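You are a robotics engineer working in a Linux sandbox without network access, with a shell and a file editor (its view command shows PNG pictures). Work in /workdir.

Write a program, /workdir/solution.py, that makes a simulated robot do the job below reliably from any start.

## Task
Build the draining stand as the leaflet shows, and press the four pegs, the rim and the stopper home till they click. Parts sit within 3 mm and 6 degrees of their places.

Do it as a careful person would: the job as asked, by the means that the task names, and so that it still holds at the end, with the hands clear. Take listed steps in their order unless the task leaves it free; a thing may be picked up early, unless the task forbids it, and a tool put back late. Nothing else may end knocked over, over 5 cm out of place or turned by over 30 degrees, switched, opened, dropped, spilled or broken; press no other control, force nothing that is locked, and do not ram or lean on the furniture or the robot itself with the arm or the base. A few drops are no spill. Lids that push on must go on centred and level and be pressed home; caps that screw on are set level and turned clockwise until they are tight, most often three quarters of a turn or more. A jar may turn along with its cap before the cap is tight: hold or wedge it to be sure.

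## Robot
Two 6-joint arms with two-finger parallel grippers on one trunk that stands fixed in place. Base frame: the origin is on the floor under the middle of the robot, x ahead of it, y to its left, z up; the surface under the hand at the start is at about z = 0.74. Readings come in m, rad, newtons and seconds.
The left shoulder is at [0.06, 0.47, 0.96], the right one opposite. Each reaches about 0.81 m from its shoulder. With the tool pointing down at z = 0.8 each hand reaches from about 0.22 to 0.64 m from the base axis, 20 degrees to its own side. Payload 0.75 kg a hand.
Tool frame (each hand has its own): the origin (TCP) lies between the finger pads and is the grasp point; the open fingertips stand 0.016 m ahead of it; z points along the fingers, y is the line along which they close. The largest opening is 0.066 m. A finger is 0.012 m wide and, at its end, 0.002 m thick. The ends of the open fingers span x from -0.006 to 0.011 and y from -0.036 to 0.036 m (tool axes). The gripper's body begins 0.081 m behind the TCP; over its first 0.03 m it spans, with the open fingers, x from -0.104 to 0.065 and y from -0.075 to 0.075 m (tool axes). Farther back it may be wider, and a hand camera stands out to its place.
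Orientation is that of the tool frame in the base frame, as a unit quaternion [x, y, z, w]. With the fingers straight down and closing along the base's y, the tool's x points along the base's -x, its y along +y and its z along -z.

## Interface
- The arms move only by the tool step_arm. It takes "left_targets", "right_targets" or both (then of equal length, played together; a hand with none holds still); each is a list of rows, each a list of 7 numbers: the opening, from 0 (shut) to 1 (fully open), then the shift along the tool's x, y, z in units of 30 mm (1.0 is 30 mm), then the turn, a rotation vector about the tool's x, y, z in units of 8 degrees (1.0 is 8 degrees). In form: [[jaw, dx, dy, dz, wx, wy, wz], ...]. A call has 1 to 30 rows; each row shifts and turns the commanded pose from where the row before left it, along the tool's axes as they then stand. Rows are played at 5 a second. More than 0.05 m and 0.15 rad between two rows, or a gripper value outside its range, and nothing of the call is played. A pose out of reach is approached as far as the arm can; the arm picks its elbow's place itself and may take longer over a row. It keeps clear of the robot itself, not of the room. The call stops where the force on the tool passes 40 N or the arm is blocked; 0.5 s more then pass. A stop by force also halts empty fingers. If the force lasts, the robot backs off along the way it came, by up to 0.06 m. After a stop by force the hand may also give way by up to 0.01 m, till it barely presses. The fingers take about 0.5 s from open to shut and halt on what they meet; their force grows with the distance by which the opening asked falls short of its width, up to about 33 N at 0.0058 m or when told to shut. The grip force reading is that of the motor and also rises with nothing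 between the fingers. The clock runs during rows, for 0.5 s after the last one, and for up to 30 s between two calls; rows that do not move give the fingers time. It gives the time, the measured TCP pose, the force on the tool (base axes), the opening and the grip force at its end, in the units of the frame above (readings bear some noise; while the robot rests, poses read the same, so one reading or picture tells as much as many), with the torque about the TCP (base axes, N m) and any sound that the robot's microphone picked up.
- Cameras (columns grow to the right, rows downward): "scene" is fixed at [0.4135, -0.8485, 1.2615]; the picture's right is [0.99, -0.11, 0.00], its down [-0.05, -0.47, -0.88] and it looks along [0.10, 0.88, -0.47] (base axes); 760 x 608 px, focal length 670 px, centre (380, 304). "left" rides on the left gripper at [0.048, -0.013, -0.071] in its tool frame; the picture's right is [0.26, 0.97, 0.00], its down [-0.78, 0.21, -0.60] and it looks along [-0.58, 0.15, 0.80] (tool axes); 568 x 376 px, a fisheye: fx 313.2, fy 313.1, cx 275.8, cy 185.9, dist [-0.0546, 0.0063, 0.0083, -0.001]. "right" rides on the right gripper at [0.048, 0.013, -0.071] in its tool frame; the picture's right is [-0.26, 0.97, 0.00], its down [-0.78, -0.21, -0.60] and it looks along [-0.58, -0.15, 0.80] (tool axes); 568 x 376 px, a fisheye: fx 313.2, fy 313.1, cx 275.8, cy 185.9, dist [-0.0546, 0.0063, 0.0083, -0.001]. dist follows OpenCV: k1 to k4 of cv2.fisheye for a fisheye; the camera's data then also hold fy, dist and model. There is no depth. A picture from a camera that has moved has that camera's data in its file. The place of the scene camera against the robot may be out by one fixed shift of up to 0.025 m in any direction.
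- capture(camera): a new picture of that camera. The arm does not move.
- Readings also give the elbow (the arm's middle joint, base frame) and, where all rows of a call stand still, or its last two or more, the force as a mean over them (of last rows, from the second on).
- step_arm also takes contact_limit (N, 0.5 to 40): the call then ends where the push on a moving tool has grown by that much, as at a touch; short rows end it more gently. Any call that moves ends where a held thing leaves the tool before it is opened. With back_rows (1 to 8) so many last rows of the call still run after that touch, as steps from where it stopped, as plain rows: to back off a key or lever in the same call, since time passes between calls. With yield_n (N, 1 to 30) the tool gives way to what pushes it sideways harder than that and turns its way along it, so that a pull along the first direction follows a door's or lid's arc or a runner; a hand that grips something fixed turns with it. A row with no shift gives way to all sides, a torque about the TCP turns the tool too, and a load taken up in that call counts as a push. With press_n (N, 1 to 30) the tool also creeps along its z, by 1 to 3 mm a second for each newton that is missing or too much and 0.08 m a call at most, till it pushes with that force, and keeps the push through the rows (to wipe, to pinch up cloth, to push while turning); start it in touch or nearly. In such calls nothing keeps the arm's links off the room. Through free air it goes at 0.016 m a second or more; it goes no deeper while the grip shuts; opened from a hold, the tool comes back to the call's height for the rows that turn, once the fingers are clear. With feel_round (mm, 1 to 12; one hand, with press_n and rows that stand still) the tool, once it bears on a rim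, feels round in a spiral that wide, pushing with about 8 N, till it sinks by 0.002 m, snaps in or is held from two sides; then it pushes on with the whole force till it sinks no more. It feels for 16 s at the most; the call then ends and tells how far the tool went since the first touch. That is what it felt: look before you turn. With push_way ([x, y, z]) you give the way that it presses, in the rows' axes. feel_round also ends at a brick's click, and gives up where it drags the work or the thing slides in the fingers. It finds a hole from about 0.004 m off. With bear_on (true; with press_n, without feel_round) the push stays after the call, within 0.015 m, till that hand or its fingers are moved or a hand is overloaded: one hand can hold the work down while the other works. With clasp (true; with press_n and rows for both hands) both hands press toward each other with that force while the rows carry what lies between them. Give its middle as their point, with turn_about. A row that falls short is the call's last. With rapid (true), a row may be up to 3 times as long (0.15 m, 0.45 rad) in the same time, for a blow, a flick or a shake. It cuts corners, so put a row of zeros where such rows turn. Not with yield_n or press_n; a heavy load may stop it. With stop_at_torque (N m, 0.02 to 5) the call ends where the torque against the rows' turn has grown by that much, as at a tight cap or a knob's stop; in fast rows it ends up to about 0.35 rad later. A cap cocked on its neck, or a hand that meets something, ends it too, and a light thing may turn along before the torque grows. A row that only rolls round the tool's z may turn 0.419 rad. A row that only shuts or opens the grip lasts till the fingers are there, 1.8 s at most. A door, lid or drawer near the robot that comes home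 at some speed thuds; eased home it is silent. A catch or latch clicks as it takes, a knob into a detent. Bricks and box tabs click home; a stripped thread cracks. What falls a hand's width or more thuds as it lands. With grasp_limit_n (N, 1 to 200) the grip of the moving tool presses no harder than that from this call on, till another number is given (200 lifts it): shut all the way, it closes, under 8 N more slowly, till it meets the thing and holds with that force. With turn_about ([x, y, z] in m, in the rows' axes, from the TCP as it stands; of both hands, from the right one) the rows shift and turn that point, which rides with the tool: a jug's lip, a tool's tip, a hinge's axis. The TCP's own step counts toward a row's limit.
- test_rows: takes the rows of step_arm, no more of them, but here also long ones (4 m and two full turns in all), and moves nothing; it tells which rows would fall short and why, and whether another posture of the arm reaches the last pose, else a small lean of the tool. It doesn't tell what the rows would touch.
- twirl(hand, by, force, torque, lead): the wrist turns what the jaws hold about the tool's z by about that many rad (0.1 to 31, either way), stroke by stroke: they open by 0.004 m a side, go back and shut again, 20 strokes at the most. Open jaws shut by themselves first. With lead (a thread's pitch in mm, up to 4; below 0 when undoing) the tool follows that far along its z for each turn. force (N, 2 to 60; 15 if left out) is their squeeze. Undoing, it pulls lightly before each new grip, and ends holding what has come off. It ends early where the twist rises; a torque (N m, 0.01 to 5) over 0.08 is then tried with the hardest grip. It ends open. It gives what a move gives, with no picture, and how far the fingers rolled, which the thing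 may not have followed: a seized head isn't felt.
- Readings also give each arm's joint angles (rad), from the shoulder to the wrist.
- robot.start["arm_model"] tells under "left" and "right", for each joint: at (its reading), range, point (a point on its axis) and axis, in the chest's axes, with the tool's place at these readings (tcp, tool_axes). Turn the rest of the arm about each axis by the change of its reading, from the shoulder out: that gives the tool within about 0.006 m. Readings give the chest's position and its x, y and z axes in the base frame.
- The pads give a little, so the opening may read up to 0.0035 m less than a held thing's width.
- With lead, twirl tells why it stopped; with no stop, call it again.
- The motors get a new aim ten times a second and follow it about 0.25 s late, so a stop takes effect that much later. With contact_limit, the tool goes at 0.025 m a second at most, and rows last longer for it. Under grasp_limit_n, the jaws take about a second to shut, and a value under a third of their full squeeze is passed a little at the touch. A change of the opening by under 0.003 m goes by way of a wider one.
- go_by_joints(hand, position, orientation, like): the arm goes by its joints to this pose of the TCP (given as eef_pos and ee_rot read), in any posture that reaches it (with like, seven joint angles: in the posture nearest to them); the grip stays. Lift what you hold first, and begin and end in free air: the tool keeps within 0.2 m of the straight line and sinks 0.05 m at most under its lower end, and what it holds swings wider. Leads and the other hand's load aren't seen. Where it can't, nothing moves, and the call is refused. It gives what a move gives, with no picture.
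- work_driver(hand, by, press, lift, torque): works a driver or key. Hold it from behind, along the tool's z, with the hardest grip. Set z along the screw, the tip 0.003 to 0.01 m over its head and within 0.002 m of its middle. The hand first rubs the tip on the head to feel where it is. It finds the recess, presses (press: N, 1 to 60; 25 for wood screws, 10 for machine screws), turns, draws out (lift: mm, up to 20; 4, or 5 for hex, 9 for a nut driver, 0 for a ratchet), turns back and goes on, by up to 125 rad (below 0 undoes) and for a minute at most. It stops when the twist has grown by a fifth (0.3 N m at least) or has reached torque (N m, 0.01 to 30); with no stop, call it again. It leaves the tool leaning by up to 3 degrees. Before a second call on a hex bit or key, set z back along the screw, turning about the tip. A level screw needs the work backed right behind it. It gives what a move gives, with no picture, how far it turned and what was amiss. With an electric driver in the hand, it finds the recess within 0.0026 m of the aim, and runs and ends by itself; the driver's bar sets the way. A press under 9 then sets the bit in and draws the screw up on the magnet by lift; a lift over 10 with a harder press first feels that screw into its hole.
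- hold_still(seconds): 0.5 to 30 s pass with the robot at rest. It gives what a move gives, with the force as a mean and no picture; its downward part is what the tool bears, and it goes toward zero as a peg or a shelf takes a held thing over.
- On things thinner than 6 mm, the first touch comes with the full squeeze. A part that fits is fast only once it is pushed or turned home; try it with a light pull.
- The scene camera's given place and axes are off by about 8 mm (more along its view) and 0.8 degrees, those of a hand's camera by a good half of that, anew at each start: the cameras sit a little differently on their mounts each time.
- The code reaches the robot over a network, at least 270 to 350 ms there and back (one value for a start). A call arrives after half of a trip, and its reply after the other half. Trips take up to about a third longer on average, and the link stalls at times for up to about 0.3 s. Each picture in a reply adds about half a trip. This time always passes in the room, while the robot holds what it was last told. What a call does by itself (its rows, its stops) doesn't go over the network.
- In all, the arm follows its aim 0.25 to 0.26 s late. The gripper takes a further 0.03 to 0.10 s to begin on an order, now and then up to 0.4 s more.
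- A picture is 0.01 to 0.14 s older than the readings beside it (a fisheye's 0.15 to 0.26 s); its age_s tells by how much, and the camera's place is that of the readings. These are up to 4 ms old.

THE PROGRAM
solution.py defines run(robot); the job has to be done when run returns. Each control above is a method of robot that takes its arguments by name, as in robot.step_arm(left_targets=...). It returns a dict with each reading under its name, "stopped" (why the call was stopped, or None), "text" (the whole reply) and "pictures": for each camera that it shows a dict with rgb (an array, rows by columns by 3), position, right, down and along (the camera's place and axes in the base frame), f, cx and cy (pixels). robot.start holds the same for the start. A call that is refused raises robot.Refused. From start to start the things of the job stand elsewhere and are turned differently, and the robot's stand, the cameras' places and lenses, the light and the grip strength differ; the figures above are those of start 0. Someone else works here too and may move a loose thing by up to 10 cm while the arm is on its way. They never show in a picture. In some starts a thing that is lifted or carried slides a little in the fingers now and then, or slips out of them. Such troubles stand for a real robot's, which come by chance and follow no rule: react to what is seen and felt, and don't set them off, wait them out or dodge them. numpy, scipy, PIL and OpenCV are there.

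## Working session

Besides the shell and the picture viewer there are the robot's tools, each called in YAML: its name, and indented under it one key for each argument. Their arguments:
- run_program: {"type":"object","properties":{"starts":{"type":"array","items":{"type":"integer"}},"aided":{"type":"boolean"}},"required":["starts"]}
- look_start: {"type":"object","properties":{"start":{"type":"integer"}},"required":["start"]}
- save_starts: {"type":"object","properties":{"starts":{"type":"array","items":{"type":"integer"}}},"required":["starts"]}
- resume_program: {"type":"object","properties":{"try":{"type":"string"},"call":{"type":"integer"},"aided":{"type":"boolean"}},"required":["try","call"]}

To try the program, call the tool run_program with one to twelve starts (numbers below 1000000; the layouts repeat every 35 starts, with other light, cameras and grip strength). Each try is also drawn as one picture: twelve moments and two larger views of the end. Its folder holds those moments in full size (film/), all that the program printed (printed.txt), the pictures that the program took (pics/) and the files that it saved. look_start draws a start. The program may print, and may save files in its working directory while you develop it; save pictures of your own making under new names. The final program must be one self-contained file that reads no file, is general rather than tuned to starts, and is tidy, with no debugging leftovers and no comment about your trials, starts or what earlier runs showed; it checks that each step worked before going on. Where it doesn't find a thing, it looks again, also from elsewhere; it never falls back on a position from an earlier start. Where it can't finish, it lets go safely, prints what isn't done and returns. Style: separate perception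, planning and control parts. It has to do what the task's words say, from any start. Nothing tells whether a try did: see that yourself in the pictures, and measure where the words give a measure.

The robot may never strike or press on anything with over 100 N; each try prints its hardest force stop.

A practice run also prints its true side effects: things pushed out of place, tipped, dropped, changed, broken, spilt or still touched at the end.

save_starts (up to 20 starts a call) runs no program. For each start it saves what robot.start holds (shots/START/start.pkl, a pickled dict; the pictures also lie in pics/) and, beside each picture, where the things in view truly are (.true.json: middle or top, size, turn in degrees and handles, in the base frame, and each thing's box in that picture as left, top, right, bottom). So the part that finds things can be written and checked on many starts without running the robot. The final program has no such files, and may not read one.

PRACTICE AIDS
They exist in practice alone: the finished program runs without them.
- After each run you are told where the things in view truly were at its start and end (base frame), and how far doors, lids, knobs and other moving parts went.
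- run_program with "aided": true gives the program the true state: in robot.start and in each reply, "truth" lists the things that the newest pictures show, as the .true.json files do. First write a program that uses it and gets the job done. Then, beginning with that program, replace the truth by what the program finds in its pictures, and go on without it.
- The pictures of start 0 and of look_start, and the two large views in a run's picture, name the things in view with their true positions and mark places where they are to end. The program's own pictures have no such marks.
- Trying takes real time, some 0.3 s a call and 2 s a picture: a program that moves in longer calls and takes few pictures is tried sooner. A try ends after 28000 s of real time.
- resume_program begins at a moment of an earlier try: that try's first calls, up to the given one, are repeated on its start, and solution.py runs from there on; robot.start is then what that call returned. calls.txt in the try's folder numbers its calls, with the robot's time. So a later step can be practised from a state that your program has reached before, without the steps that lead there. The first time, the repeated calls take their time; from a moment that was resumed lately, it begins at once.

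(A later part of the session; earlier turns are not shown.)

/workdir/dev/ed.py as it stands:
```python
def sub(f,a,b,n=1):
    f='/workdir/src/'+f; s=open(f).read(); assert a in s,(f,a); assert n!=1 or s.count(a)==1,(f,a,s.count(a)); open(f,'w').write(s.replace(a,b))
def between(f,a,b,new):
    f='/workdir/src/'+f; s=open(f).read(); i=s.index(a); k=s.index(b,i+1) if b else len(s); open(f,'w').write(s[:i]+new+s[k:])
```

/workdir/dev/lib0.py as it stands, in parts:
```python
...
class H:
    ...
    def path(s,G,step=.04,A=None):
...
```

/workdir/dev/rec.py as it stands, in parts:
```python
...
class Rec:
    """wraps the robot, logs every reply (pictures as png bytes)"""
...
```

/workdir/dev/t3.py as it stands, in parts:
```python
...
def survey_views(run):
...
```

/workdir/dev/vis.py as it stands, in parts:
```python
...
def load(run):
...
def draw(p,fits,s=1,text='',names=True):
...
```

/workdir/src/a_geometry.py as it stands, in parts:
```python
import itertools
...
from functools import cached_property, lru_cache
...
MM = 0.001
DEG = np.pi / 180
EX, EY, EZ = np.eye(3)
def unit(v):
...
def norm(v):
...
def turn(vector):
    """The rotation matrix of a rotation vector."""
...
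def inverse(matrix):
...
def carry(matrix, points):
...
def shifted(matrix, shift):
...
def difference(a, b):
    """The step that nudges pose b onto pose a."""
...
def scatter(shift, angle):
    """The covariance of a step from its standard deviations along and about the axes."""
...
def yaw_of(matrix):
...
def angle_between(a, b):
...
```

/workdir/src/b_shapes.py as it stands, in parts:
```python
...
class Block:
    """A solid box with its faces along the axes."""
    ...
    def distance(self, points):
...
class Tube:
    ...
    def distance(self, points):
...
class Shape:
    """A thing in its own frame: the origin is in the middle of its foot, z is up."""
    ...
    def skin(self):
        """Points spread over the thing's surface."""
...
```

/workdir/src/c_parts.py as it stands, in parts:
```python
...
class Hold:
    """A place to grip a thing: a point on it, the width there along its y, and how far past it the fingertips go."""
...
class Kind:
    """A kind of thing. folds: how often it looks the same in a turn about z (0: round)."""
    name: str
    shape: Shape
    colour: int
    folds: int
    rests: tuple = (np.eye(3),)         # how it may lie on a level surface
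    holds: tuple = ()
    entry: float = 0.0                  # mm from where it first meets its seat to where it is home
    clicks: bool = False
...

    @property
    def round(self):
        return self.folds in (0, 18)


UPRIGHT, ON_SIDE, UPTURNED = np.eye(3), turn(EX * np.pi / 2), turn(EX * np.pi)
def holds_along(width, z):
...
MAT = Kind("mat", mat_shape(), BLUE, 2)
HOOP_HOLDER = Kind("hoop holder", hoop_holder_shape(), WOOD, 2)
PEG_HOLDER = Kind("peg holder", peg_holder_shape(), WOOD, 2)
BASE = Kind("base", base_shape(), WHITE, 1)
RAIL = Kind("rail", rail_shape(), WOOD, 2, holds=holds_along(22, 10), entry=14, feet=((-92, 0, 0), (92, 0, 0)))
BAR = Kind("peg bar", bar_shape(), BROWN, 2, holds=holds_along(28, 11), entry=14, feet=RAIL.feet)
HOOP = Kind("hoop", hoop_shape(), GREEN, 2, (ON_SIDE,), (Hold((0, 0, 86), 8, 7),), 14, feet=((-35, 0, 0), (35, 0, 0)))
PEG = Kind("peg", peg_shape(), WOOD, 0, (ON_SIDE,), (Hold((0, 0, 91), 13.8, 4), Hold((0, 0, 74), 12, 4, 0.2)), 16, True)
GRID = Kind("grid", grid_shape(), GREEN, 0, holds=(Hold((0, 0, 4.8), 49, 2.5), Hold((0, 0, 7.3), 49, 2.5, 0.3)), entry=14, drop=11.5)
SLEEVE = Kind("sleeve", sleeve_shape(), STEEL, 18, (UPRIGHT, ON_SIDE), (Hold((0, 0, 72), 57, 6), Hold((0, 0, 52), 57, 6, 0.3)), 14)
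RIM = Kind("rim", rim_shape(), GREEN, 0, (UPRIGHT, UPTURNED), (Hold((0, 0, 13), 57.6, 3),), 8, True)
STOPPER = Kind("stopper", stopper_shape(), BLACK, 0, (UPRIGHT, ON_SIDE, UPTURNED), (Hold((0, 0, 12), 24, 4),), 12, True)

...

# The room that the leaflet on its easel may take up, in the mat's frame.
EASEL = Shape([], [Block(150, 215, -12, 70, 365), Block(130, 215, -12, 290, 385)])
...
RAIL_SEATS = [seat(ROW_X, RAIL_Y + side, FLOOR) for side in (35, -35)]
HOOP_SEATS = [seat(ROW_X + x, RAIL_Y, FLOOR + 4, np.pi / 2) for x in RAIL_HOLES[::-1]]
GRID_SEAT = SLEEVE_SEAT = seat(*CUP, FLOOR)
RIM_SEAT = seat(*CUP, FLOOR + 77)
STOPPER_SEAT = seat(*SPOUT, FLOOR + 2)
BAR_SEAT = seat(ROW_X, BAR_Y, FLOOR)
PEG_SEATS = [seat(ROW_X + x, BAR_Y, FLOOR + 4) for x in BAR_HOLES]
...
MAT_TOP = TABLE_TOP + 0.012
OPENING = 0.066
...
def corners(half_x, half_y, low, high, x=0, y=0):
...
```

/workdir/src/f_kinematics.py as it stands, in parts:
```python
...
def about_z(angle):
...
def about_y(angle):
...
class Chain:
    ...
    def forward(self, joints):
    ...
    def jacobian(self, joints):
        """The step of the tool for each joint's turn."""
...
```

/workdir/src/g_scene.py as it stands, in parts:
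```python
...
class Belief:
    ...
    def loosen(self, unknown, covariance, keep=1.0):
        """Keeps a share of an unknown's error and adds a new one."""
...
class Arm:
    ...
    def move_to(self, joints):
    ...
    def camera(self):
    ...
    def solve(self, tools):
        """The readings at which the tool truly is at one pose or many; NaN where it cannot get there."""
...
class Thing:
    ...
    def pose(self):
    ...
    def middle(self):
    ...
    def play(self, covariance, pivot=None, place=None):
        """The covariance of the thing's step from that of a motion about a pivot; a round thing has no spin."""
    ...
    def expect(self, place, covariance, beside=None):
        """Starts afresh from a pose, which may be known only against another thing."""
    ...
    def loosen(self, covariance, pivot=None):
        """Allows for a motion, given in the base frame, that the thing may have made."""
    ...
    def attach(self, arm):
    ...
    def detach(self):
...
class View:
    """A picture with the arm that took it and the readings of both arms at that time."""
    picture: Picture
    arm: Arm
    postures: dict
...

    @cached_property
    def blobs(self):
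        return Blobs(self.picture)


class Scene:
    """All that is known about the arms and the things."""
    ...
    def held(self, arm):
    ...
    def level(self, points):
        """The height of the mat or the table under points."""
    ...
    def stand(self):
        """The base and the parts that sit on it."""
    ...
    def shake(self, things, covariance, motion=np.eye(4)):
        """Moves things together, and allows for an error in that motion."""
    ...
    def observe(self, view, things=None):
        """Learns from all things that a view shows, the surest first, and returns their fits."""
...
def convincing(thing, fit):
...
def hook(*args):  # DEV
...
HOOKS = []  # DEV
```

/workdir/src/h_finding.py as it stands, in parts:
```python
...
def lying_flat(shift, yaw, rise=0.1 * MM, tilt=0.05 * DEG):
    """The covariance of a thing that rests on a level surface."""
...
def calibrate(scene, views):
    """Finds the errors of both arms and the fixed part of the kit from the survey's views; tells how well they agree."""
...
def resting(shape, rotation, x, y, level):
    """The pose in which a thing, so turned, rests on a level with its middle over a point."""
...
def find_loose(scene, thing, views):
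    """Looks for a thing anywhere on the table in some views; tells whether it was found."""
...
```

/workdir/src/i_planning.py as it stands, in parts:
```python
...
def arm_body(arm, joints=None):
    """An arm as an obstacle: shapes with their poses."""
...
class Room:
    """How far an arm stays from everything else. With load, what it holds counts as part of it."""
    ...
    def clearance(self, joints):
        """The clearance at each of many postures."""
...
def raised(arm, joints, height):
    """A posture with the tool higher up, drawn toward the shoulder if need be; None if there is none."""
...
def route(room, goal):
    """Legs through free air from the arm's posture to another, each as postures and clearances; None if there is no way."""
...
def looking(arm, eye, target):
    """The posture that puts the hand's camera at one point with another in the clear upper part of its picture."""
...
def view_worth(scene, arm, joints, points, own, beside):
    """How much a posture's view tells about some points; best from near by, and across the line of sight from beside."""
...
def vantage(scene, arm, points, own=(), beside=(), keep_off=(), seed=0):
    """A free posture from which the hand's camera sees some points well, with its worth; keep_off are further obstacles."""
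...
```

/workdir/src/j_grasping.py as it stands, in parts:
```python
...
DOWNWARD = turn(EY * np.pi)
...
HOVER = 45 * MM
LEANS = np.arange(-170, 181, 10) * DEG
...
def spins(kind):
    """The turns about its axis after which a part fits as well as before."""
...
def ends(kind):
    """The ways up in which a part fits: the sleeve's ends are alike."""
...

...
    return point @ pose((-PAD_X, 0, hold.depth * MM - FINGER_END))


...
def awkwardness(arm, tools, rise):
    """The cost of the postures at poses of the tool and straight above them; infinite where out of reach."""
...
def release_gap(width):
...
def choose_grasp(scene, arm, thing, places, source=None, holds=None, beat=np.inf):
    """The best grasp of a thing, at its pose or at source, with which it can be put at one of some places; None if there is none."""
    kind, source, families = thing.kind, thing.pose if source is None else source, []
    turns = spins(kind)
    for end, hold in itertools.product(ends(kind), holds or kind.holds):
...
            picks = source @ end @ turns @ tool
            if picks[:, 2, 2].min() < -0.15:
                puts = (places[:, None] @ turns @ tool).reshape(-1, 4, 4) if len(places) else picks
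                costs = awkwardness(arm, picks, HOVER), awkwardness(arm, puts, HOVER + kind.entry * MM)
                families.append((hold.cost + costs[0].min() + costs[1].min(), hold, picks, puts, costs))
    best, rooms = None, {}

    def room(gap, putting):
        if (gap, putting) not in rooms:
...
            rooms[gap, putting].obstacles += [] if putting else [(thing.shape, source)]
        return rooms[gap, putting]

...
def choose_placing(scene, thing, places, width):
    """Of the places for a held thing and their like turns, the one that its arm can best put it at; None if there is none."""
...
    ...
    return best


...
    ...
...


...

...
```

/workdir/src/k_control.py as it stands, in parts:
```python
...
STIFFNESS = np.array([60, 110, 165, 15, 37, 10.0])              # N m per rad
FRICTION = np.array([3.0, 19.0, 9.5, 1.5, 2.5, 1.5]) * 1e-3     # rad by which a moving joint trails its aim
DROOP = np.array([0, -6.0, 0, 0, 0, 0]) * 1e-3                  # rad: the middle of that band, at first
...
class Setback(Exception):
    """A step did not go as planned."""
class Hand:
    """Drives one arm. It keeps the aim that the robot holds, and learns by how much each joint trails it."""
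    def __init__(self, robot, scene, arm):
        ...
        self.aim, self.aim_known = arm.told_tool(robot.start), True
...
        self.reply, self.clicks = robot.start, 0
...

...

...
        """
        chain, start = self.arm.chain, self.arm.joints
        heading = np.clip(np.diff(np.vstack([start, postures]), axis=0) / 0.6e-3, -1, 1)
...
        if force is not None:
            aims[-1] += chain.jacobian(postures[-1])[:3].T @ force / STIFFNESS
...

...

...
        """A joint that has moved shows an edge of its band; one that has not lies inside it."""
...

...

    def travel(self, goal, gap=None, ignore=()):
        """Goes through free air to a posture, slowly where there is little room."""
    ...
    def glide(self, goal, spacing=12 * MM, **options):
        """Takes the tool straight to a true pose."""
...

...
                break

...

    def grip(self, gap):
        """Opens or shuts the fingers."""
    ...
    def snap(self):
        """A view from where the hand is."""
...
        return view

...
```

```bash
cd /workdir/dev; python3 - <<'E'
from ed import *
sub('c_parts.py','''    clicks: bool = False
''','''    clicks: bool = False
    feet: tuple = ((0, 0, 0),)          # the points that have to meet the seat
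    drop: float = 0.0                   # mm above its seat at which the fingers have no more room and let go
''')
sub('c_parts.py','holds=holds_along(22, 10), entry=14)','holds=holds_along(22, 10), entry=14, feet=((-92, 0, 0), (92, 0, 0)))')
sub('c_parts.py','holds=holds_along(28, 11), entry=14)','holds=holds_along(28, 11), entry=14, feet=RAIL.feet)')
sub('c_parts.py','(Hold((0, 0, 86), 8, 7),), 14)','(Hold((0, 0, 86), 8, 7),), 14, feet=((-35, 0, 0), (35, 0, 0)))')
sub('c_parts.py','49, 2.5, 0.3)), entry=14)','49, 2.5, 0.3)), entry=14, drop=11.5)')
sub('c_parts.py','''# The room that the leaflet''','''WALL_HOLDS = [Hold((x, y, 12.5), 4, 3.5, facing=facing) for x, y, facing in
              ((0, -97.5, 0), (0, 97.5, 0), (-143, 0, np.pi / 2), (143, 0, np.pi / 2))]

# The room that the leaflet''')
sub('j_grasping.py','''    if kind.folds == 1:
        turns = np.eye(4)[None]
''','')
sub('j_grasping.py','''def gripping(hold, lean):
    point = pose(np.array(hold.point) * MM, about_z(hold.facing) @ about_y(lean) @ DOWNWARD)''','''def gripping(hold, lean, half_turns=0):
    point = pose(np.array(hold.point) * MM, about_z(hold.facing + half_turns * np.pi) @ about_y(lean) @ DOWNWARD)''')
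sub('j_grasping.py','''        for lean in LEANS:
            tool = gripping(hold, lean)''','''        for lean, half_turns in itertools.product(LEANS, range(2 if kind is BASE else 1)):
            tool = gripping(hold, lean, half_turns)''')
sub('j_grasping.py','''            rooms[gap, putting] = Room(scene, arm, gap, (thing,), alone=True)
''','''            rooms[gap, putting] = Room(scene, arm, gap, scene.stand() if putting and kind is BASE else (thing,), alone=True)
''')
between('k_control.py','    def follow(self','    def travel(self','''    def follow(self, postures, gap=None, force=None):
        """Goes through postures, leading each joint by its friction.

        It ends with the motors relaxed or, given a force (base axes), pushing with that.
        """
        chain, start = self.arm.chain, self.arm.joints
        heading = np.clip(np.diff(np.vstack([start, postures]), axis=0) / 0.6e-3, -1, 1)
        aims = postures + self.lead(heading)
        if force is not None:
            aims[-1] += chain.jacobian(postures[-1])[:3].T @ force / STIFFNESS
        ending = [aims[-1]] * 2 + [postures[-1] + self.lead(heading[-1] * (0.3, 0.3, 0.3, 1, 1, 1))] * (force is None)
        self.play(chain.forward(np.vstack([aims, ending])), None if gap is None else [gap / OPENING] * (len(aims) + len(ending)))
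        if force is None:
            self.learn(aims[-1] - self.arm.joints, heading[-1], self.arm.joints - start)

    def lead(self, heading):
        return self.droop + self.friction * heading

    def learn(self, lead, heading, travel):
        """A joint that has moved shows an edge of its band; one that has not lies inside it."""
        moved = (np.abs(travel) > 1.5e-3) & (np.abs(heading) > 0.99)
        beyond = lead - np.clip(lead, self.lead(-1), self.lead(1))
        excess = np.clip(np.where(moved, lead - self.lead(heading), beyond), -0.02, 0.02)
        self.droop += 0.4 * excess
        self.friction = np.clip(self.friction + 0.15 * excess * heading, 0.5 * FRICTION, 1.6 * FRICTION)

    def relax(self):
        """Takes the load off the motors where the hand is."""
        self.play([self.arm.chain.forward(self.arm.joints + self.droop)] * 2)

''')
sub('k_control.py','self.jaw, self.droop, self.heading = 1.0, DROOP.copy(), np.zeros(6)','self.jaw, self.droop, self.friction = 1.0, DROOP.copy(), FRICTION.copy()')
sub('k_control.py','''    def grip(self, gap):''','''    def settle(self, goal, tolerance, tries=3):
        """Glides to a true pose and corrects until the tool is near enough to it."""
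        for _ in range(tries):
            self.glide(goal)
            miss = difference(self.arm.tool(), goal)
            hook('say', f'   settle {miss[:3] * 1e3} {miss[3:] / DEG}')  # DEV
            if norm(miss[:3]) + 0.05 * norm(miss[3:]) < tolerance:
                break

    def rise(self, height, gap=None):
        """Goes straight up, or as nearly so as the arm reaches."""
        goal = raised(self.arm, self.arm.joints, height)
        if goal is None:
            raise Setback(f"the {self.arm.name} arm cannot rise")
        self.glide(self.arm.tool(goal), 8 * MM, gap=gap)

    def grip(self, gap):''')
sub('k_control.py','''        """A view from where the hand is."""
        return self.scene.view(self.arm, self.robot.capture(camera=self.arm.name)["pictures"][self.arm.name])''','''        """A view from where the hand is."""
        view = self.scene.view(self.arm, self.robot.capture(camera=self.arm.name)["pictures"][self.arm.name])
        self.arm.move_to(view.postures[self.arm][0])
        return view''')
E
cd ../src; cat >> j_grasping.py <<'E'


def best_grasp(scene, thing, places, source=None, holds=None, beat=np.inf):
    """The same with whichever arm does it better."""
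    best, at = None, (thing.pose if source is None else source)[:3, 3]
    for arm in sorted(scene.arms, key=lambda each: norm(each.chain.shoulder - at)):
        best = choose_grasp(scene, arm, thing, places, source, holds, best.cost - 0.3 if best else beat) or best
    return best


# ======================================================================================
# Planning, part 4: where the base should stand for a step, and where things can be put aside.
# ======================================================================================


def gap_between(shape, place, bodies):
    """The distance of a thing from the nearest of some others."""
    points, gaps = carry(place, shape.skin[::2]), [1.0]
    for other, other_place in bodies:
        if norm(carry(other_place, other.middle) - carry(place, shape.middle)) < other.size + shape.size + 0.06:
            gaps.append(other.distance(carry(inverse(other_place), points)).min())
    return min(gaps)


def lane(scene, shift):
    """The room that the base sweeps on its way, as an obstacle."""
    half = BASE.shape.high[:2] + np.abs(shift @ scene.base.pose[:3, :2]) / 2
    return Shape([], [Block(*half / MM, 0, 100)]), shifted(scene.base.pose, shift / 2)


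def seat_effort(arm, kind, places):
    """How awkward it is at best to put a part at each of some places, with nothing in the way."""
    tools = np.array([gripping(hold, lean) for hold in kind.holds for lean in LEANS if abs(lean) < 1.1])
    extra = np.repeat([hold.cost for hold in kind.holds], len(tools) // len(kind.holds))
    options = places[:, None, None] @ spins(kind)[::2 if kind.round else 1, None] @ tools
    return (awkwardness(arm, options, HOVER + kind.entry * MM) + extra).min(axis=(1, 2)).clip(max=6)


def choose_shift(scene, steps):
    """By how much the base is best slid toward the robot and then sideways for some steps: (arms, kind, seat) each."""
    base, mat = scene.base, scene.mat
    local = carry(inverse(mat.pose) @ base.pose, corners(*BASE.shape.high[:2] / MM, 0, 0) * MM)
    slack = max(local[:, 0].min() + MAT.shape.high[0] - 4 * MM, 0)
    forwards = [0.0] + [way for way in (0.5 * slack, slack) if way > 0.025]
    shifts = np.array([(-x, y, 0) for x in forwards for y in (0, -0.04, 0.04, -0.07, 0.07, -0.1, 0.1, -0.13)])
    efforts = [np.min([seat_effort(arm, kind, shifted(base.pose @ place, shifts)) for arm in arms], axis=0) for arms, kind, place in steps]
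    costs = np.max(efforts, axis=0) + 0.5 * np.mean(efforts, axis=0) + 0.8 * np.count_nonzero(shifts, axis=1)
    fixed = [scene.hoop_holder, scene.peg_holder]
    for k, shift in enumerate(shifts[1:], 1):
        for thing in scene.known(mat, *scene.stand()):
            if gap_between(thing.shape, thing.pose, [lane(scene, shift)]) < 5 * MM:
                costs[k] += np.inf if thing in fixed else 0.5
    return shifts[np.argmin(costs)]


def free_spots(scene, thing, rotations, keep_out):
    """Poses in which a thing would rest flat and clear of all else, the handiest first."""
    shape, mat = thing.shape, scene.mat.pose
    bodies = scene.bodies(thing, scene.mat) + [(EASEL, mat), lane(scene, np.zeros(3))]
    options = []
    for x, y in itertools.product(np.arange(-0.14, 0.25, 0.025), np.arange(-0.5, 0.53, 0.025)):
        at = carry(mat, (x, y, 0))
        reach = min(norm((at - arm.chain.shoulder)[:2]) for arm in scene.arms)
        options.append((4 * max(reach - 0.45, 0) + norm(at - thing.middle) + 0.6 * norm(at - scene.base.middle), at))
    for _, at in sorted(options, key=lambda option: option[0]):
        if min(other.distance(carry(inverse(place), at[None] + 10 * MM * EZ))[0] for other, place in bodies) < 30 * MM:
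            continue
        for rotation in rotations:
            place = resting(shape, rotation, at[0], at[1], scene.level(at))
            outline = carry(place, corners(*(shape.high - shape.middle)[:2] / MM + 6, 0, shape.high[2] / MM))
            on_table = carry(inverse(mat), outline)[:, 0].min() > -MAT.shape.high[0] - 5 * MM
            if on_table and np.ptp(scene.level(outline)) == 0 and gap_between(shape, place, bodies) > 24 * MM \
                    and gap_between(shape, place, keep_out) > 15 * MM:
                yield place


def plan_staging(scene, thing, keep_out=(), onward=None):
    """A grasp and a free spot for a thing; with onward, a spot from which it can be taken on to that place."""
    kind, rotation = thing.kind, thing.pose[:3, :3]
    rests = [UPRIGHT] * (kind not in (HOOP, PEG)) + [rest for rest in kind.rests if abs(rest[2] @ rotation[2]) > 0.8 or abs(rest[2, 2] - rotation[2, 2]) < 0.3]
    best = (np.inf, None, None)
    for number, rest in enumerate(rests[:1] + [rest for rest in rests[1:] if rest is not UPRIGHT]):
        yaws = [0] if kind.round and abs(rest[2, 2]) > 0.9 else np.arange(0, 180 if rest is UPRIGHT else 360, 30) * DEG
        for place in itertools.islice(free_spots(scene, thing, [turn(EZ * yaw) @ rest for yaw in yaws], keep_out), 0, 90, 3):
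            first = best_grasp(scene, thing, place[None], beat=best[0] - 0.2)
            second = first and (best_grasp(scene, thing, onward[None], place, beat=best[0] - first.cost) if onward is not None else first)
            if second and first.cost + second.cost + 0.2 * number < best[0]:
                best = (first.cost + second.cost + 0.2 * number, first, place)
    return best
E
cat > l_job.py <<'E'
from k_control import *  # DEV
# ======================================================================================
# Control: both hands together.
# ======================================================================================

# Where the camera looks from and to in the survey, for the left hand; the right one mirrors it.
SURVEY = [((0.36, 0.17, 1.10), (0.54, 0.04)), ((0.43, 0.25, 1.05), (0.53, 0.06)), ((0.26, 0.13, 1.06), (0.40, 0.03)),
          ((0.27, 0.31, 1.06), (0.42, 0.28)), ((0.46, 0.34, 1.07), (0.66, 0.30)), ((0.48, 0.56, 1.05), (0.60, 0.42)),
          ((0.27, 0.50, 1.06), (0.43, 0.49)), ((0.38, 0.60, 1.05), (0.39, 0.42))]


class Crew:
    """Both hands: keeps them out of each other's way and looks through their cameras."""

    def __init__(self, robot):
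        self.scene = Scene(robot.start)
        self.hands = {arm: Hand(robot, self.scene, arm) for arm in self.scene.arms}

    def park(self, arm):
        self.hands[arm].travel(arm.solve(pose((0.27, 0.46 * arm.side, 1.02), DOWNWARD)))

    def go(self, arm, goal, gap=None, then=()):
        """Takes an arm to a posture; the other one makes way if it is near that or the postures to come."""
        scene, other = self.scene, self.scene.other(arm)
        room = Room(scene, arm, max(arm.gap, gap or 0))
        near = Room(scene, arm, OPENING)
        near.obstacles, near.floor = arm_body(other), 0
        if near.clearance(np.array([goal, *then])).min() < 18 * MM or route(room, goal) is None:
            self.park(other)
        self.hands[arm].travel(goal, gap)

    def look(self, arm, first=()):
        """Takes a picture and learns from it; the things given first are fitted after the surer ones."""
        view = self.hands[arm].snap()
        known = self.scene.known(*first)
        view.fits = self.scene.observe(view, known + list(first))
        return view

    def watch(self, arm, points, own=(), then=()):
        """Brings an idle arm's camera to where it sees some points, clear of the other arm's postures to come."""
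        scene, worker = self.scene, self.scene.other(arm)
        beside = [worker.camera()[:3, 3]] if scene.held(worker) else []
        keep_off = [body for joints in then for body in arm_body(worker, joints)]
        now = view_worth(scene, arm, arm.joints, points, own, beside)
        if now > 0.6:
            return
        for seed in range(3):
            goal, worth = vantage(scene, arm, points, own, beside, keep_off, seed)
            hook('say', f'   watch {now:.2f} -> {worth:.2f}')  # DEV
            if worth < 1.35 * now + 0.02:
                return
            if route(Room(scene, arm, OPENING), goal) is not None:
                return self.hands[arm].travel(goal, OPENING)

    def survey(self):
        """Looks over the whole table with both cameras."""
        views = []
        for arm in self.scene.arms:
            self.park(self.scene.other(arm))
            for eye, target in SURVEY:
                mirror = np.array([1, arm.side, 1])
                self.hands[arm].travel(looking(arm, eye * mirror, np.r_[target, MAT_TOP] * mirror), OPENING)
                views.append(self.hands[arm].snap())
        return views


def seen(view, thing):
    return convincing(thing, view.fits.get(thing))


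def miss(part, place):
    """How far a part's feet are beside their places, how far it is above them, and how much it leans."""
    feet = np.array(part.kind.feet) * MM
    if part.pose[:3, 2] @ place[:3, 2] < 0 and part.kind is SLEEVE:
        place = place @ ends(SLEEVE)[1]
    if part.pose[2, 2] < 0 and part.kind is SLEEVE:
        feet = feet + EZ * part.shape.high[2]
    offsets = min((carry(part.pose, feet) - carry(place, feet)[::way] for way in (1, -1)), key=norm)
    return np.linalg.norm(offsets[:, :2], axis=1).max(), offsets[:, 2].max(), angle_between(part.pose[:3, 2], place[:3, 2])


# ======================================================================================
# The job.
# ======================================================================================


class Builder:
    def __init__(self, robot):
        self.crew = Crew(robot)
        self.scene, self.hands = self.crew.scene, self.crew.hands

    def take_stock(self):
        scene = self.scene
        views = self.crew.survey()
        agreement = calibrate(scene, views)
        for thing in (scene.bar, *scene.rails, scene.sleeve, scene.rim, scene.grid, scene.stopper):
            find_loose(scene, thing, views)
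        for view in views:
            scene.observe(view)
        scene.surveyed = True
        hook('say', f'stock {agreement:.2f} missing {[t.kind.name for t in scene.things if not t.found]}')  # DEV

    def pick(self, thing, grasp):
        """Closes a hand on a thing."""
        arm, hand = grasp.arm, self.hands[grasp.arm]
        hook('say', f' pick {thing.kind.name} {arm.name} cost {grasp.cost:.1f} {grasp.hold.point} lean {angle_between((thing.pose @ grasp.tool)[:3, 2], -EZ) / DEG:.0f} gap {grasp.gap * 1e3:.0f}')  # DEV
        tool = thing.pose @ grasp.tool
        self.crew.go(arm, arm.solve(shifted(tool, HOVER * EZ)), OPENING, [arm.solve(tool)])
        view = self.crew.look(arm, [thing])
        if not seen(view, thing):
            raise Setback(f"the {thing.kind.name} is not where it was")
        hand.glide(shifted(thing.pose @ grasp.tool, 24 * MM * EZ), gap=grasp.gap)
        hand.glide(shifted(thing.pose @ grasp.tool, 9 * MM * EZ), 8 * MM)
        hand.settle(thing.pose @ grasp.tool, 1.3 * MM)
        hand.grip(0)
        hook('say', f'   gripped {arm.gap * 1e3:.1f} of {grasp.hold.width} F {hand.reply[arm.name + "_grasp_force"]}')  # DEV
        if not grasp.width - 4.5 * MM < arm.gap < grasp.width + 2.5 * MM:
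            raise Setback(f"the grip on the {thing.kind.name} is {arm.gap / MM:.0f} mm wide")

    def lift(self, thing, grasp):
        arm = grasp.arm
        self.pick(thing, grasp)
        thing.attach(arm)
        pinch = carry(thing.unknown.value, np.array(grasp.hold.point) * MM)
        thing.unknown.value = shifted(thing.unknown.value, -pinch[1] * EY)
        thing.loosen(scatter(0.8 * MM, 1.5 * DEG), carry(arm.tool(), pinch))
        self.hands[arm].rise(35 * MM)
        view = self.crew.look(arm, [thing])
        hook('held', self, thing, grasp, view)  # DEV

    def let_go(self, thing, grasp):
        hand = self.hands[grasp.arm]
        hand.relax()
        if thing.holder:
            thing.detach()
        hand.grip(release_gap(grasp.width))
        hand.rise(HOVER)

    def set_down(self, thing, grasp, place):
        arm, hand = grasp.arm, self.hands[grasp.arm]
        place = choose_placing(self.scene, thing, place[None], grasp.width)
        if place is None:
            raise Setback(f"the {thing.kind.name} cannot be put down as it is held")
        tool = place @ inverse(thing.unknown.value)
        self.crew.go(arm, arm.solve(shifted(tool, 35 * MM * EZ)), then=[arm.solve(tool)])
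        thing.loosen(scatter(1 * MM, 2 * DEG), arm.tool()[:3, 3])
        self.crew.look(arm, [thing])
        tool = place @ inverse(thing.unknown.value)
        hand.glide(shifted(tool, 7 * MM * EZ))
        hand.glide(tool, force=-2 * EZ)
        self.let_go(thing, grasp)
        thing.expect(place, thing.play(lying_flat(2.5 * MM, 3 * DEG, 0.3 * MM, 0.3 * DEG), place=place), self.scene.mat)
        hand.grip(OPENING)
        self.crew.look(arm, [thing])

    def put_aside(self, thing, keep_out=(), onward=None):
        _, grasp, place = plan_staging(self.scene, thing, keep_out, onward)
        if grasp is None:
            raise Setback(f"there is no way to put the {thing.kind.name} aside")
        hook('say', f' aside {thing.kind.name} to {place[:3, 3] * 1e3} yaw {yaw_of(place) / DEG:.0f}')  # DEV
        self.lift(thing, grasp)
        self.set_down(thing, grasp, place)

    def haul(self, shift):
        """Slides the base by a wall that faces the way it is to go."""
        scene, base = self.scene, self.scene.base
        facing = [unit(base.pose[:3, :3] @ np.multiply(hold.point, (1, 1, 0))) @ unit(shift) for hold in WALL_HOLDS]
        holds = [replace(hold, cost=0.5 * (1 - way)) for hold, way in zip(WALL_HOLDS, facing) if abs(way) > 0.7]
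        grasp = best_grasp(scene, base, shifted(base.pose, shift)[None], holds=holds)
        if grasp is None:
            raise Setback("no hand can slide the base")
        arm, hand = grasp.arm, self.hands[grasp.arm]
        self.pick(base, grasp)
        start = arm.tool()
        hand.glide(shifted(start, 0.1 * shift + 2.5 * MM * EZ), 5 * MM)
        hand.glide(shifted(start, shift + 2.5 * MM * EZ), 8 * MM)
        hand.glide(shifted(start, shift), force=0 * EZ)
        scene.shake(scene.stand(), lying_flat(4 * MM, 3 * DEG, 0, 0), pose((arm.tool()[:3, 3] - start[:3, 3]) * (1, 1, 0)))
        self.let_go(base, grasp)
        hand.rise(HOVER, OPENING)
        view = self.crew.look(arm, [base])
        hook('say', f'   hauled {seen(view, base)} {base.pose[:3, 3] * 1e3} {yaw_of(base.pose) / DEG:.1f}')  # DEV

    def bring_base(self, steps):
        scene = self.scene
        shift = choose_shift(scene, steps)
        hook('say', f'base shift {shift * 1e3}')  # DEV
        for thing in scene.known(scene.mat, scene.hoop_holder, scene.peg_holder, *scene.stand()) if norm(shift) else ():
            if gap_between(thing.shape, thing.pose, [lane(scene, shift)]) < 5 * MM:
                self.put_aside(thing, [lane(scene, shift)])
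        for leg in (shift * EX, shift * EY):
            if norm(leg):
                self.haul(leg)

    def insert(self, part, grasp, seat_place):
        scene, kind, arm, hand = self.scene, part.kind, grasp.arm, self.hands[grasp.arm]
        base, idle = scene.base, scene.other(grasp.arm)
        place = choose_placing(scene, part, shifted(base.pose @ seat_place, kind.drop * MM * EZ)[None], grasp.width)
        if place is None:
            raise Setback(f"the {kind.name} cannot be put in as it is held")
        local = inverse(base.pose) @ shifted(place, -kind.drop * MM * EZ)

        def tool_at(height):
            return shifted(base.pose @ local, height * MM * EZ) @ inverse(part.unknown.value)

        def report(tag):  # DEV
            m = miss(part, base.pose @ local); hook('say', f'   {tag}: miss {m[0] * 1e3:.2f} h {m[1] * 1e3:.1f} tilt {m[2] / DEG:.1f} F {np.array(hand.reply[arm.name + "_contact_force"])} gap {arm.gap * 1e3:.1f} clicks {hand.clicks}')  # DEV

        then = [arm.solve(tool_at(height)) for height in (kind.drop, 55)]
        self.crew.go(arm, arm.solve(tool_at(kind.entry + 16)), then=then)
        feet = carry(base.pose @ seat_place, np.array(kind.feet) * MM) + (kind.entry + 3) * MM * EZ
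        ring = np.array([(0, 0, 0), (9, 0, 6), (-9, 0, 6), (0, 9, 6), (0, -9, 6)]) * MM
        self.crew.watch(idle, (feet[:, None] + ring).reshape(-1, 3), [part], then)
        part.loosen(scatter(1 * MM, 2 * DEG), arm.tool()[:3, 3])
        views = [self.crew.look(each, [part]) for each in (arm, idle)]
        report(f'over {[round(v.fits[part].agreement, 2) if part in v.fits else None for v in views]}')  # DEV
        if not any(seen(view, part) for view in views):
            raise Setback(f"the {kind.name} is not seen in the hand")
        hand.glide(tool_at(kind.entry + 7))
        report('down')  # DEV
        views = [self.crew.look(each, [part]) for each in (arm, idle)]
        report('look')  # DEV
        for height in (4, 3, 2.5, 2):
            hand.glide(tool_at(kind.entry + height))
            report('align')  # DEV
            if miss(part, base.pose @ local)[0] < 0.6 * MM:
                break
        hand.glide(tool_at(max(kind.entry - 4, kind.drop)), 3 * MM, force=-1 * EZ)
        report('enter')  # DEV
        if not kind.drop:
            hand.glide(tool_at(0), 4 * MM, force=-4 * EZ)
            report('home')  # DEV
        clicks = hand.clicks
        for force in (10, 17, 24, 30) if kind.clicks else ():
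            hand.glide(tool_at(0), force=-force * EZ)
            report(f'press {force}')  # DEV
            if hand.clicks > clicks:
                break
        self.let_go(part, grasp)
        scene.shake(scene.stand(), lying_flat(1 * MM, 0.4 * DEG, 0, 0))
        part.unknown.value = shifted(part.pose, -kind.drop * MM * EZ)
        part.loosen(scatter((1 * MM, 1 * MM, 2.5 * MM), 2 * DEG))
        hand.grip(OPENING)
        views = [self.crew.look(each, [part]) for each in (idle, arm)]
        report(f'left {[round(v.fits[part].agreement, 2) if part in v.fits else None for v in views]} rel {(inverse(base.pose) @ part.pose)[:3, 3] * 1e3}')  # DEV
        part.seat = seat_place

    def mount(self, part, seat_place):
        scene = self.scene
        hook('checkpoint', self, part)  # DEV
        place = shifted(scene.base.pose @ seat_place, part.kind.drop * MM * EZ)
        grasp = best_grasp(scene, part, place[None])
        if grasp is None or grasp.cost > 2.5:
            self.put_aside(part, onward=place)
            grasp = best_grasp(scene, part, place[None])
        self.lift(part, grasp)
        self.insert(part, grasp, seat_place)

    def build(self):
        scene = self.scene
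        if not scene.surveyed:
            self.take_stock()
            hook('checkpoint', self, None)  # DEV
        left, right = [scene.left], [scene.right]
        rails = sorted(scene.rails, key=lambda rail: norm(rail.middle - scene.base.middle))
        phases = [[(left, part, place) for part, place in zip(rails + scene.hoops, RAIL_SEATS + HOOP_SEATS)],
                  [(right, scene.grid, GRID_SEAT), (right, scene.sleeve, SLEEVE_SEAT), (right, scene.rim, RIM_SEAT), (right, scene.stopper, STOPPER_SEAT)],
                  [(scene.arms, scene.bar, BAR_SEAT)] + [(right, part, place) for part, place in zip(scene.pegs, PEG_SEATS)]]
        for phase in phases:
            if all(part.seat is None for _, part, _ in phase):
                self.bring_base([(arms, part.kind, place) for arms, part, place in phase])
            for _, part, place in phase:
                if part.seat is None:
                    self.mount(part, place)
        for arm in scene.arms:
            self.crew.park(arm)


def run(robot):
    Builder(robot).build()
E
sed -i 's/from dataclasses import dataclass/from dataclasses import dataclass, replace/' a_geometry.py
cd ../dev; python3 - <<'E'
from ed import *
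sub('g_scene.py','''    postures: dict

''','''    postures: dict
    fits: dict = None

''')
E
cat > live.py <<'E'
"""development wrapper: logs replies, draws overlays, keeps checkpoints; RESUME names a checkpoint file"""
import os; os.environ['OMP_NUM_THREADS']=os.environ['OPENBLAS_NUM_THREADS']='1'
from vis import *
import rec,traceback,io
KINDS={k.name:k for k in (MAT,HOOP_HOLDER,PEG_HOLDER,BASE,RAIL,BAR,HOOP,PEG,GRID,SLEEVE,RIM,STOPPER)}
class P(pickle.Pickler):
    def persistent_id(s,o):
        if isinstance(o,Kind): return 'k'+o.name
        if isinstance(o,Shape): return next(('s'+k.name for k in KINDS.values() if k.shape is o),None)
        if isinstance(o,(rec.Rec,rec.Replay)): return 'robot'
        if isinstance(o,Blobs): return 'none'
def load_state(fn,robot):
    class U(pickle.Unpickler):
        def persistent_load(s,i): return robot if i=='robot' else None if i=='none' else KINDS[i[1:]] if i[0]=='k' else KINDS[i[1:]].shape
    return U(open(fn,'rb')).load()
def go(robot,resume=None,base=0,job=None,out='.',save=True):
    R=robot if isinstance(robot,rec.Replay) else rec.Rec(robot); say=open(out+'/say.txt','w',buffering=1); os.makedirs(out+'/ov',exist_ok=True); t0=time.time(); c0=time.process_time()
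    def on(name,*a):
        n=R.n+base
        if name=='say': print(n,a[0],file=say)
        elif name=='observed' and a[0].surveyed: cv2.imwrite(f'{out}/ov/{n:04d}.jpg',draw(a[1].picture,a[2],1.5,f'{n} {a[1].arm.name}'),[1,88])
        elif name=='checkpoint':
            print(n,'== checkpoint',a[1].kind.name if a[1] else '',f'real {time.time()-t0:.0f} cpu {time.process_time()-c0:.0f}',file=say)
            if save: P(open(f'{out}/cp{n:04d}.pkl','wb')).dump(a[0])
        elif name=='held':
            b,t,g,v=a; d=difference(t.unknown.value,inverse(g.tool)); f=v.fits.get(t); print(n,f'   held {f.agreement if f else -1:.2f} off {d[:3]*1e3} {d[3:]/DEG} gap {g.arm.gap*1e3:.1f}',file=say)
        elif name=='found': print(n,'   found',a[1].kind.name,round(a[2],2),a[1].middle*1e3,file=say)
    HOOKS[:]=[on]
    B=load_state(resume,R) if resume else Builder(R)
    try: (job or Builder.build)(B)
    except rec.End: pass
    except Exception: print(traceback.format_exc()[-1500:],file=say); print('CRASH',R.n+base,traceback.format_exc()[-200:])
    on('checkpoint',B,None)
    return B
E
cat > ../solution.py <<'E'
import sys; sys.path[:0]=['/workdir/dev','/workdir/src']
import live
def run(robot):
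    live.go(robot)
E
cat > p2.py <<'E'
from t3 import *
for s in sys.argv[1:]:
    S,V,truth=survey_views(f'009_start{s}'); calibrate(S,V)
    for t in[S.bar,*S.rails,S.sleeve,S.rim,S.grid,S.stopper]: find_loose(S,t,V)
    S.surveyed=True; t0=time.time()
    sh=choose_shift(S,[([S.left],k,p) for k,p in zip([RAIL]*2+[HOOP]*6,RAIL_SEATS+HOOP_SEATS)]); print(s,sh,time.time()-t0)
    for t in S.known(S.mat,S.base):
        if gap_between(t.shape,t.pose,[lane(S,sh)])<.005:
            c,g,p=plan_staging(S,t,[lane(S,sh)]); print(t.kind.name,c,g and g.arm.name,g and p[:3,3],time.time()-t0)
    g=best_grasp(S,S.base,shifted(S.base.pose,sh)[None],holds=WALL_HOLDS[:2]); print(g.cost,g.arm.name,g.hold,time.time()-t0)
    a=g.arm; r=route(Room(S,a),a.solve(shifted(S.base.pose@g.tool,HOVER*EZ))); print(len(r),time.time()-t0)
    print(vantage(S,S.right,S.base.middle[None]),time.time()-t0)
E
python3 p2.py 0 29
```

```text
0 [-0.05  0.    0.  ] 0.10393476486206055
0.13765706707367892 left Hold(point=(0, -97.5, 12.5), width=4, depth=3.5, cost=0.0, facing=0) 0.3284454345703125
1 0.33901095390319824
(array([ 0.73,  0.99,  0.95,  0.49,  0.49, -1.46]), np.float64(1.0)) 0.4927372932434082
29 [-0.  0.  0.] 0.08628559112548828
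0.5023904296833843 right Hold(point=(0, 97.5, 12.5), width=4, depth=3.5, cost=0.0, facing=0) 0.3028409481048584
1 0.3134329319000244
(array([ 0.59,  0.92,  1.17,  0.95,  0.76, -1.55]), np.float64(1.0)) 0.4314546585083008
```

```bash
cd /workdir; ls; wc -l src/*.py dev/*.py; cat solution.py; cat dev/live.py
```

```text
dev
leaf.py
mont.py
old
pics
runs
shots
solution.py
src
start0
tr.py
v
   114 src/a_geometry.py
   282 src/b_shapes.py
   223 src/c_parts.py
   142 src/d_camera.py
   167 src/e_fitting.py
    68 src/f_kinematics.py
   329 src/g_scene.py
   206 src/h_finding.py
   205 src/i_planning.py
   206 src/j_grasping.py
   154 src/k_control.py
   280 src/l_job.py
    37 dev/ba.py
    17 dev/e1.py
     4 dev/ed.py
    18 dev/k1.py
    12 dev/k2.py
    12 dev/k3.py
    37 dev/lib0.py
    34 dev/live.py
    19 dev/p1.py
    12 dev/p2.py
    13 dev/plot.py
    40 dev/rec.py
    11 dev/sheet.py
    29 dev/t1.py
    31 dev/t2.py
    28 dev/t3.py
    10 dev/t4.py
     7 dev/v1.py
    19 dev/vis.py
  2766 total
import sys; sys.path[:0]=['/workdir/dev','/workdir/src']
import live
def run(robot):
    live.go(robot)
"""development wrapper: logs replies, draws overlays, keeps checkpoints; RESUME names a checkpoint file"""
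import os; os.environ['OMP_NUM_THREADS']=os.environ['OPENBLAS_NUM_THREADS']='1'
from vis import *
import rec,traceback,io
KINDS={k.name:k for k in (MAT,HOOP_HOLDER,PEG_HOLDER,BASE,RAIL,BAR,HOOP,PEG,GRID,SLEEVE,RIM,STOPPER)}
class P(pickle.Pickler):
    def persistent_id(s,o):
        if isinstance(o,Kind): return 'k'+o.name
        if isinstance(o,Shape): return next(('s'+k.name for k in KINDS.values() if k.shape is o),None)
        if isinstance(o,(rec.Rec,rec.Replay)): return 'robot'
        if isinstance(o,Blobs): return 'none'
def load_state(fn,robot):
    class U(pickle.Unpickler):
        def persistent_load(s,i): return robot if i=='robot' else None if i=='none' else KINDS[i[1:]] if i[0]=='k' else KINDS[i[1:]].shape
    return U(open(fn,'rb')).load()
def go(robot,resume=None,base=0,job=None,out='.',save=True):
    R=robot if isinstance(robot,rec.Replay) else rec.Rec(robot); say=open(out+'/say.txt','w',buffering=1); os.makedirs(out+'/ov',exist_ok=True); t0=time.time(); c0=time.process_time()
    def on(name,*a):
        n=R.n+base
        if name=='say': print(n,a[0],file=say)
        elif name=='observed' and a[0].surveyed: cv2.imwrite(f'{out}/ov/{n:04d}.jpg',draw(a[1].picture,a[2],1.5,f'{n} {a[1].arm.name}'),[1,88])
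        elif name=='checkpoint':
            print(n,'== checkpoint',a[1].kind.name if a[1] else '',f'real {time.time()-t0:.0f} cpu {time.process_time()-c0:.0f}',file=say)
            if save: P(open(f'{out}/cp{n:04d}.pkl','wb')).dump(a[0])
        elif name=='held':
            b,t,g,v=a; d=difference(t.unknown.value,inverse(g.tool)); f=v.fits.get(t); print(n,f'   held {f.agreement if f else -1:.2f} off {d[:3]*1e3} {d[3:]/DEG} gap {g.arm.gap*1e3:.1f}',file=say)
        elif name=='found': print(n,'   found',a[1].kind.name,round(a[2],2),a[1].middle*1e3,file=say)
    HOOKS[:]=[on]
    B=load_state(resume,R) if resume else Builder(R)
    try: (job or Builder.build)(B)
    except rec.End: pass
    except Exception: print(traceback.format_exc()[-1500:],file=say); print('CRASH',R.n+base,traceback.format_exc()[-200:])
    on('checkpoint',B,None)
    return B
```

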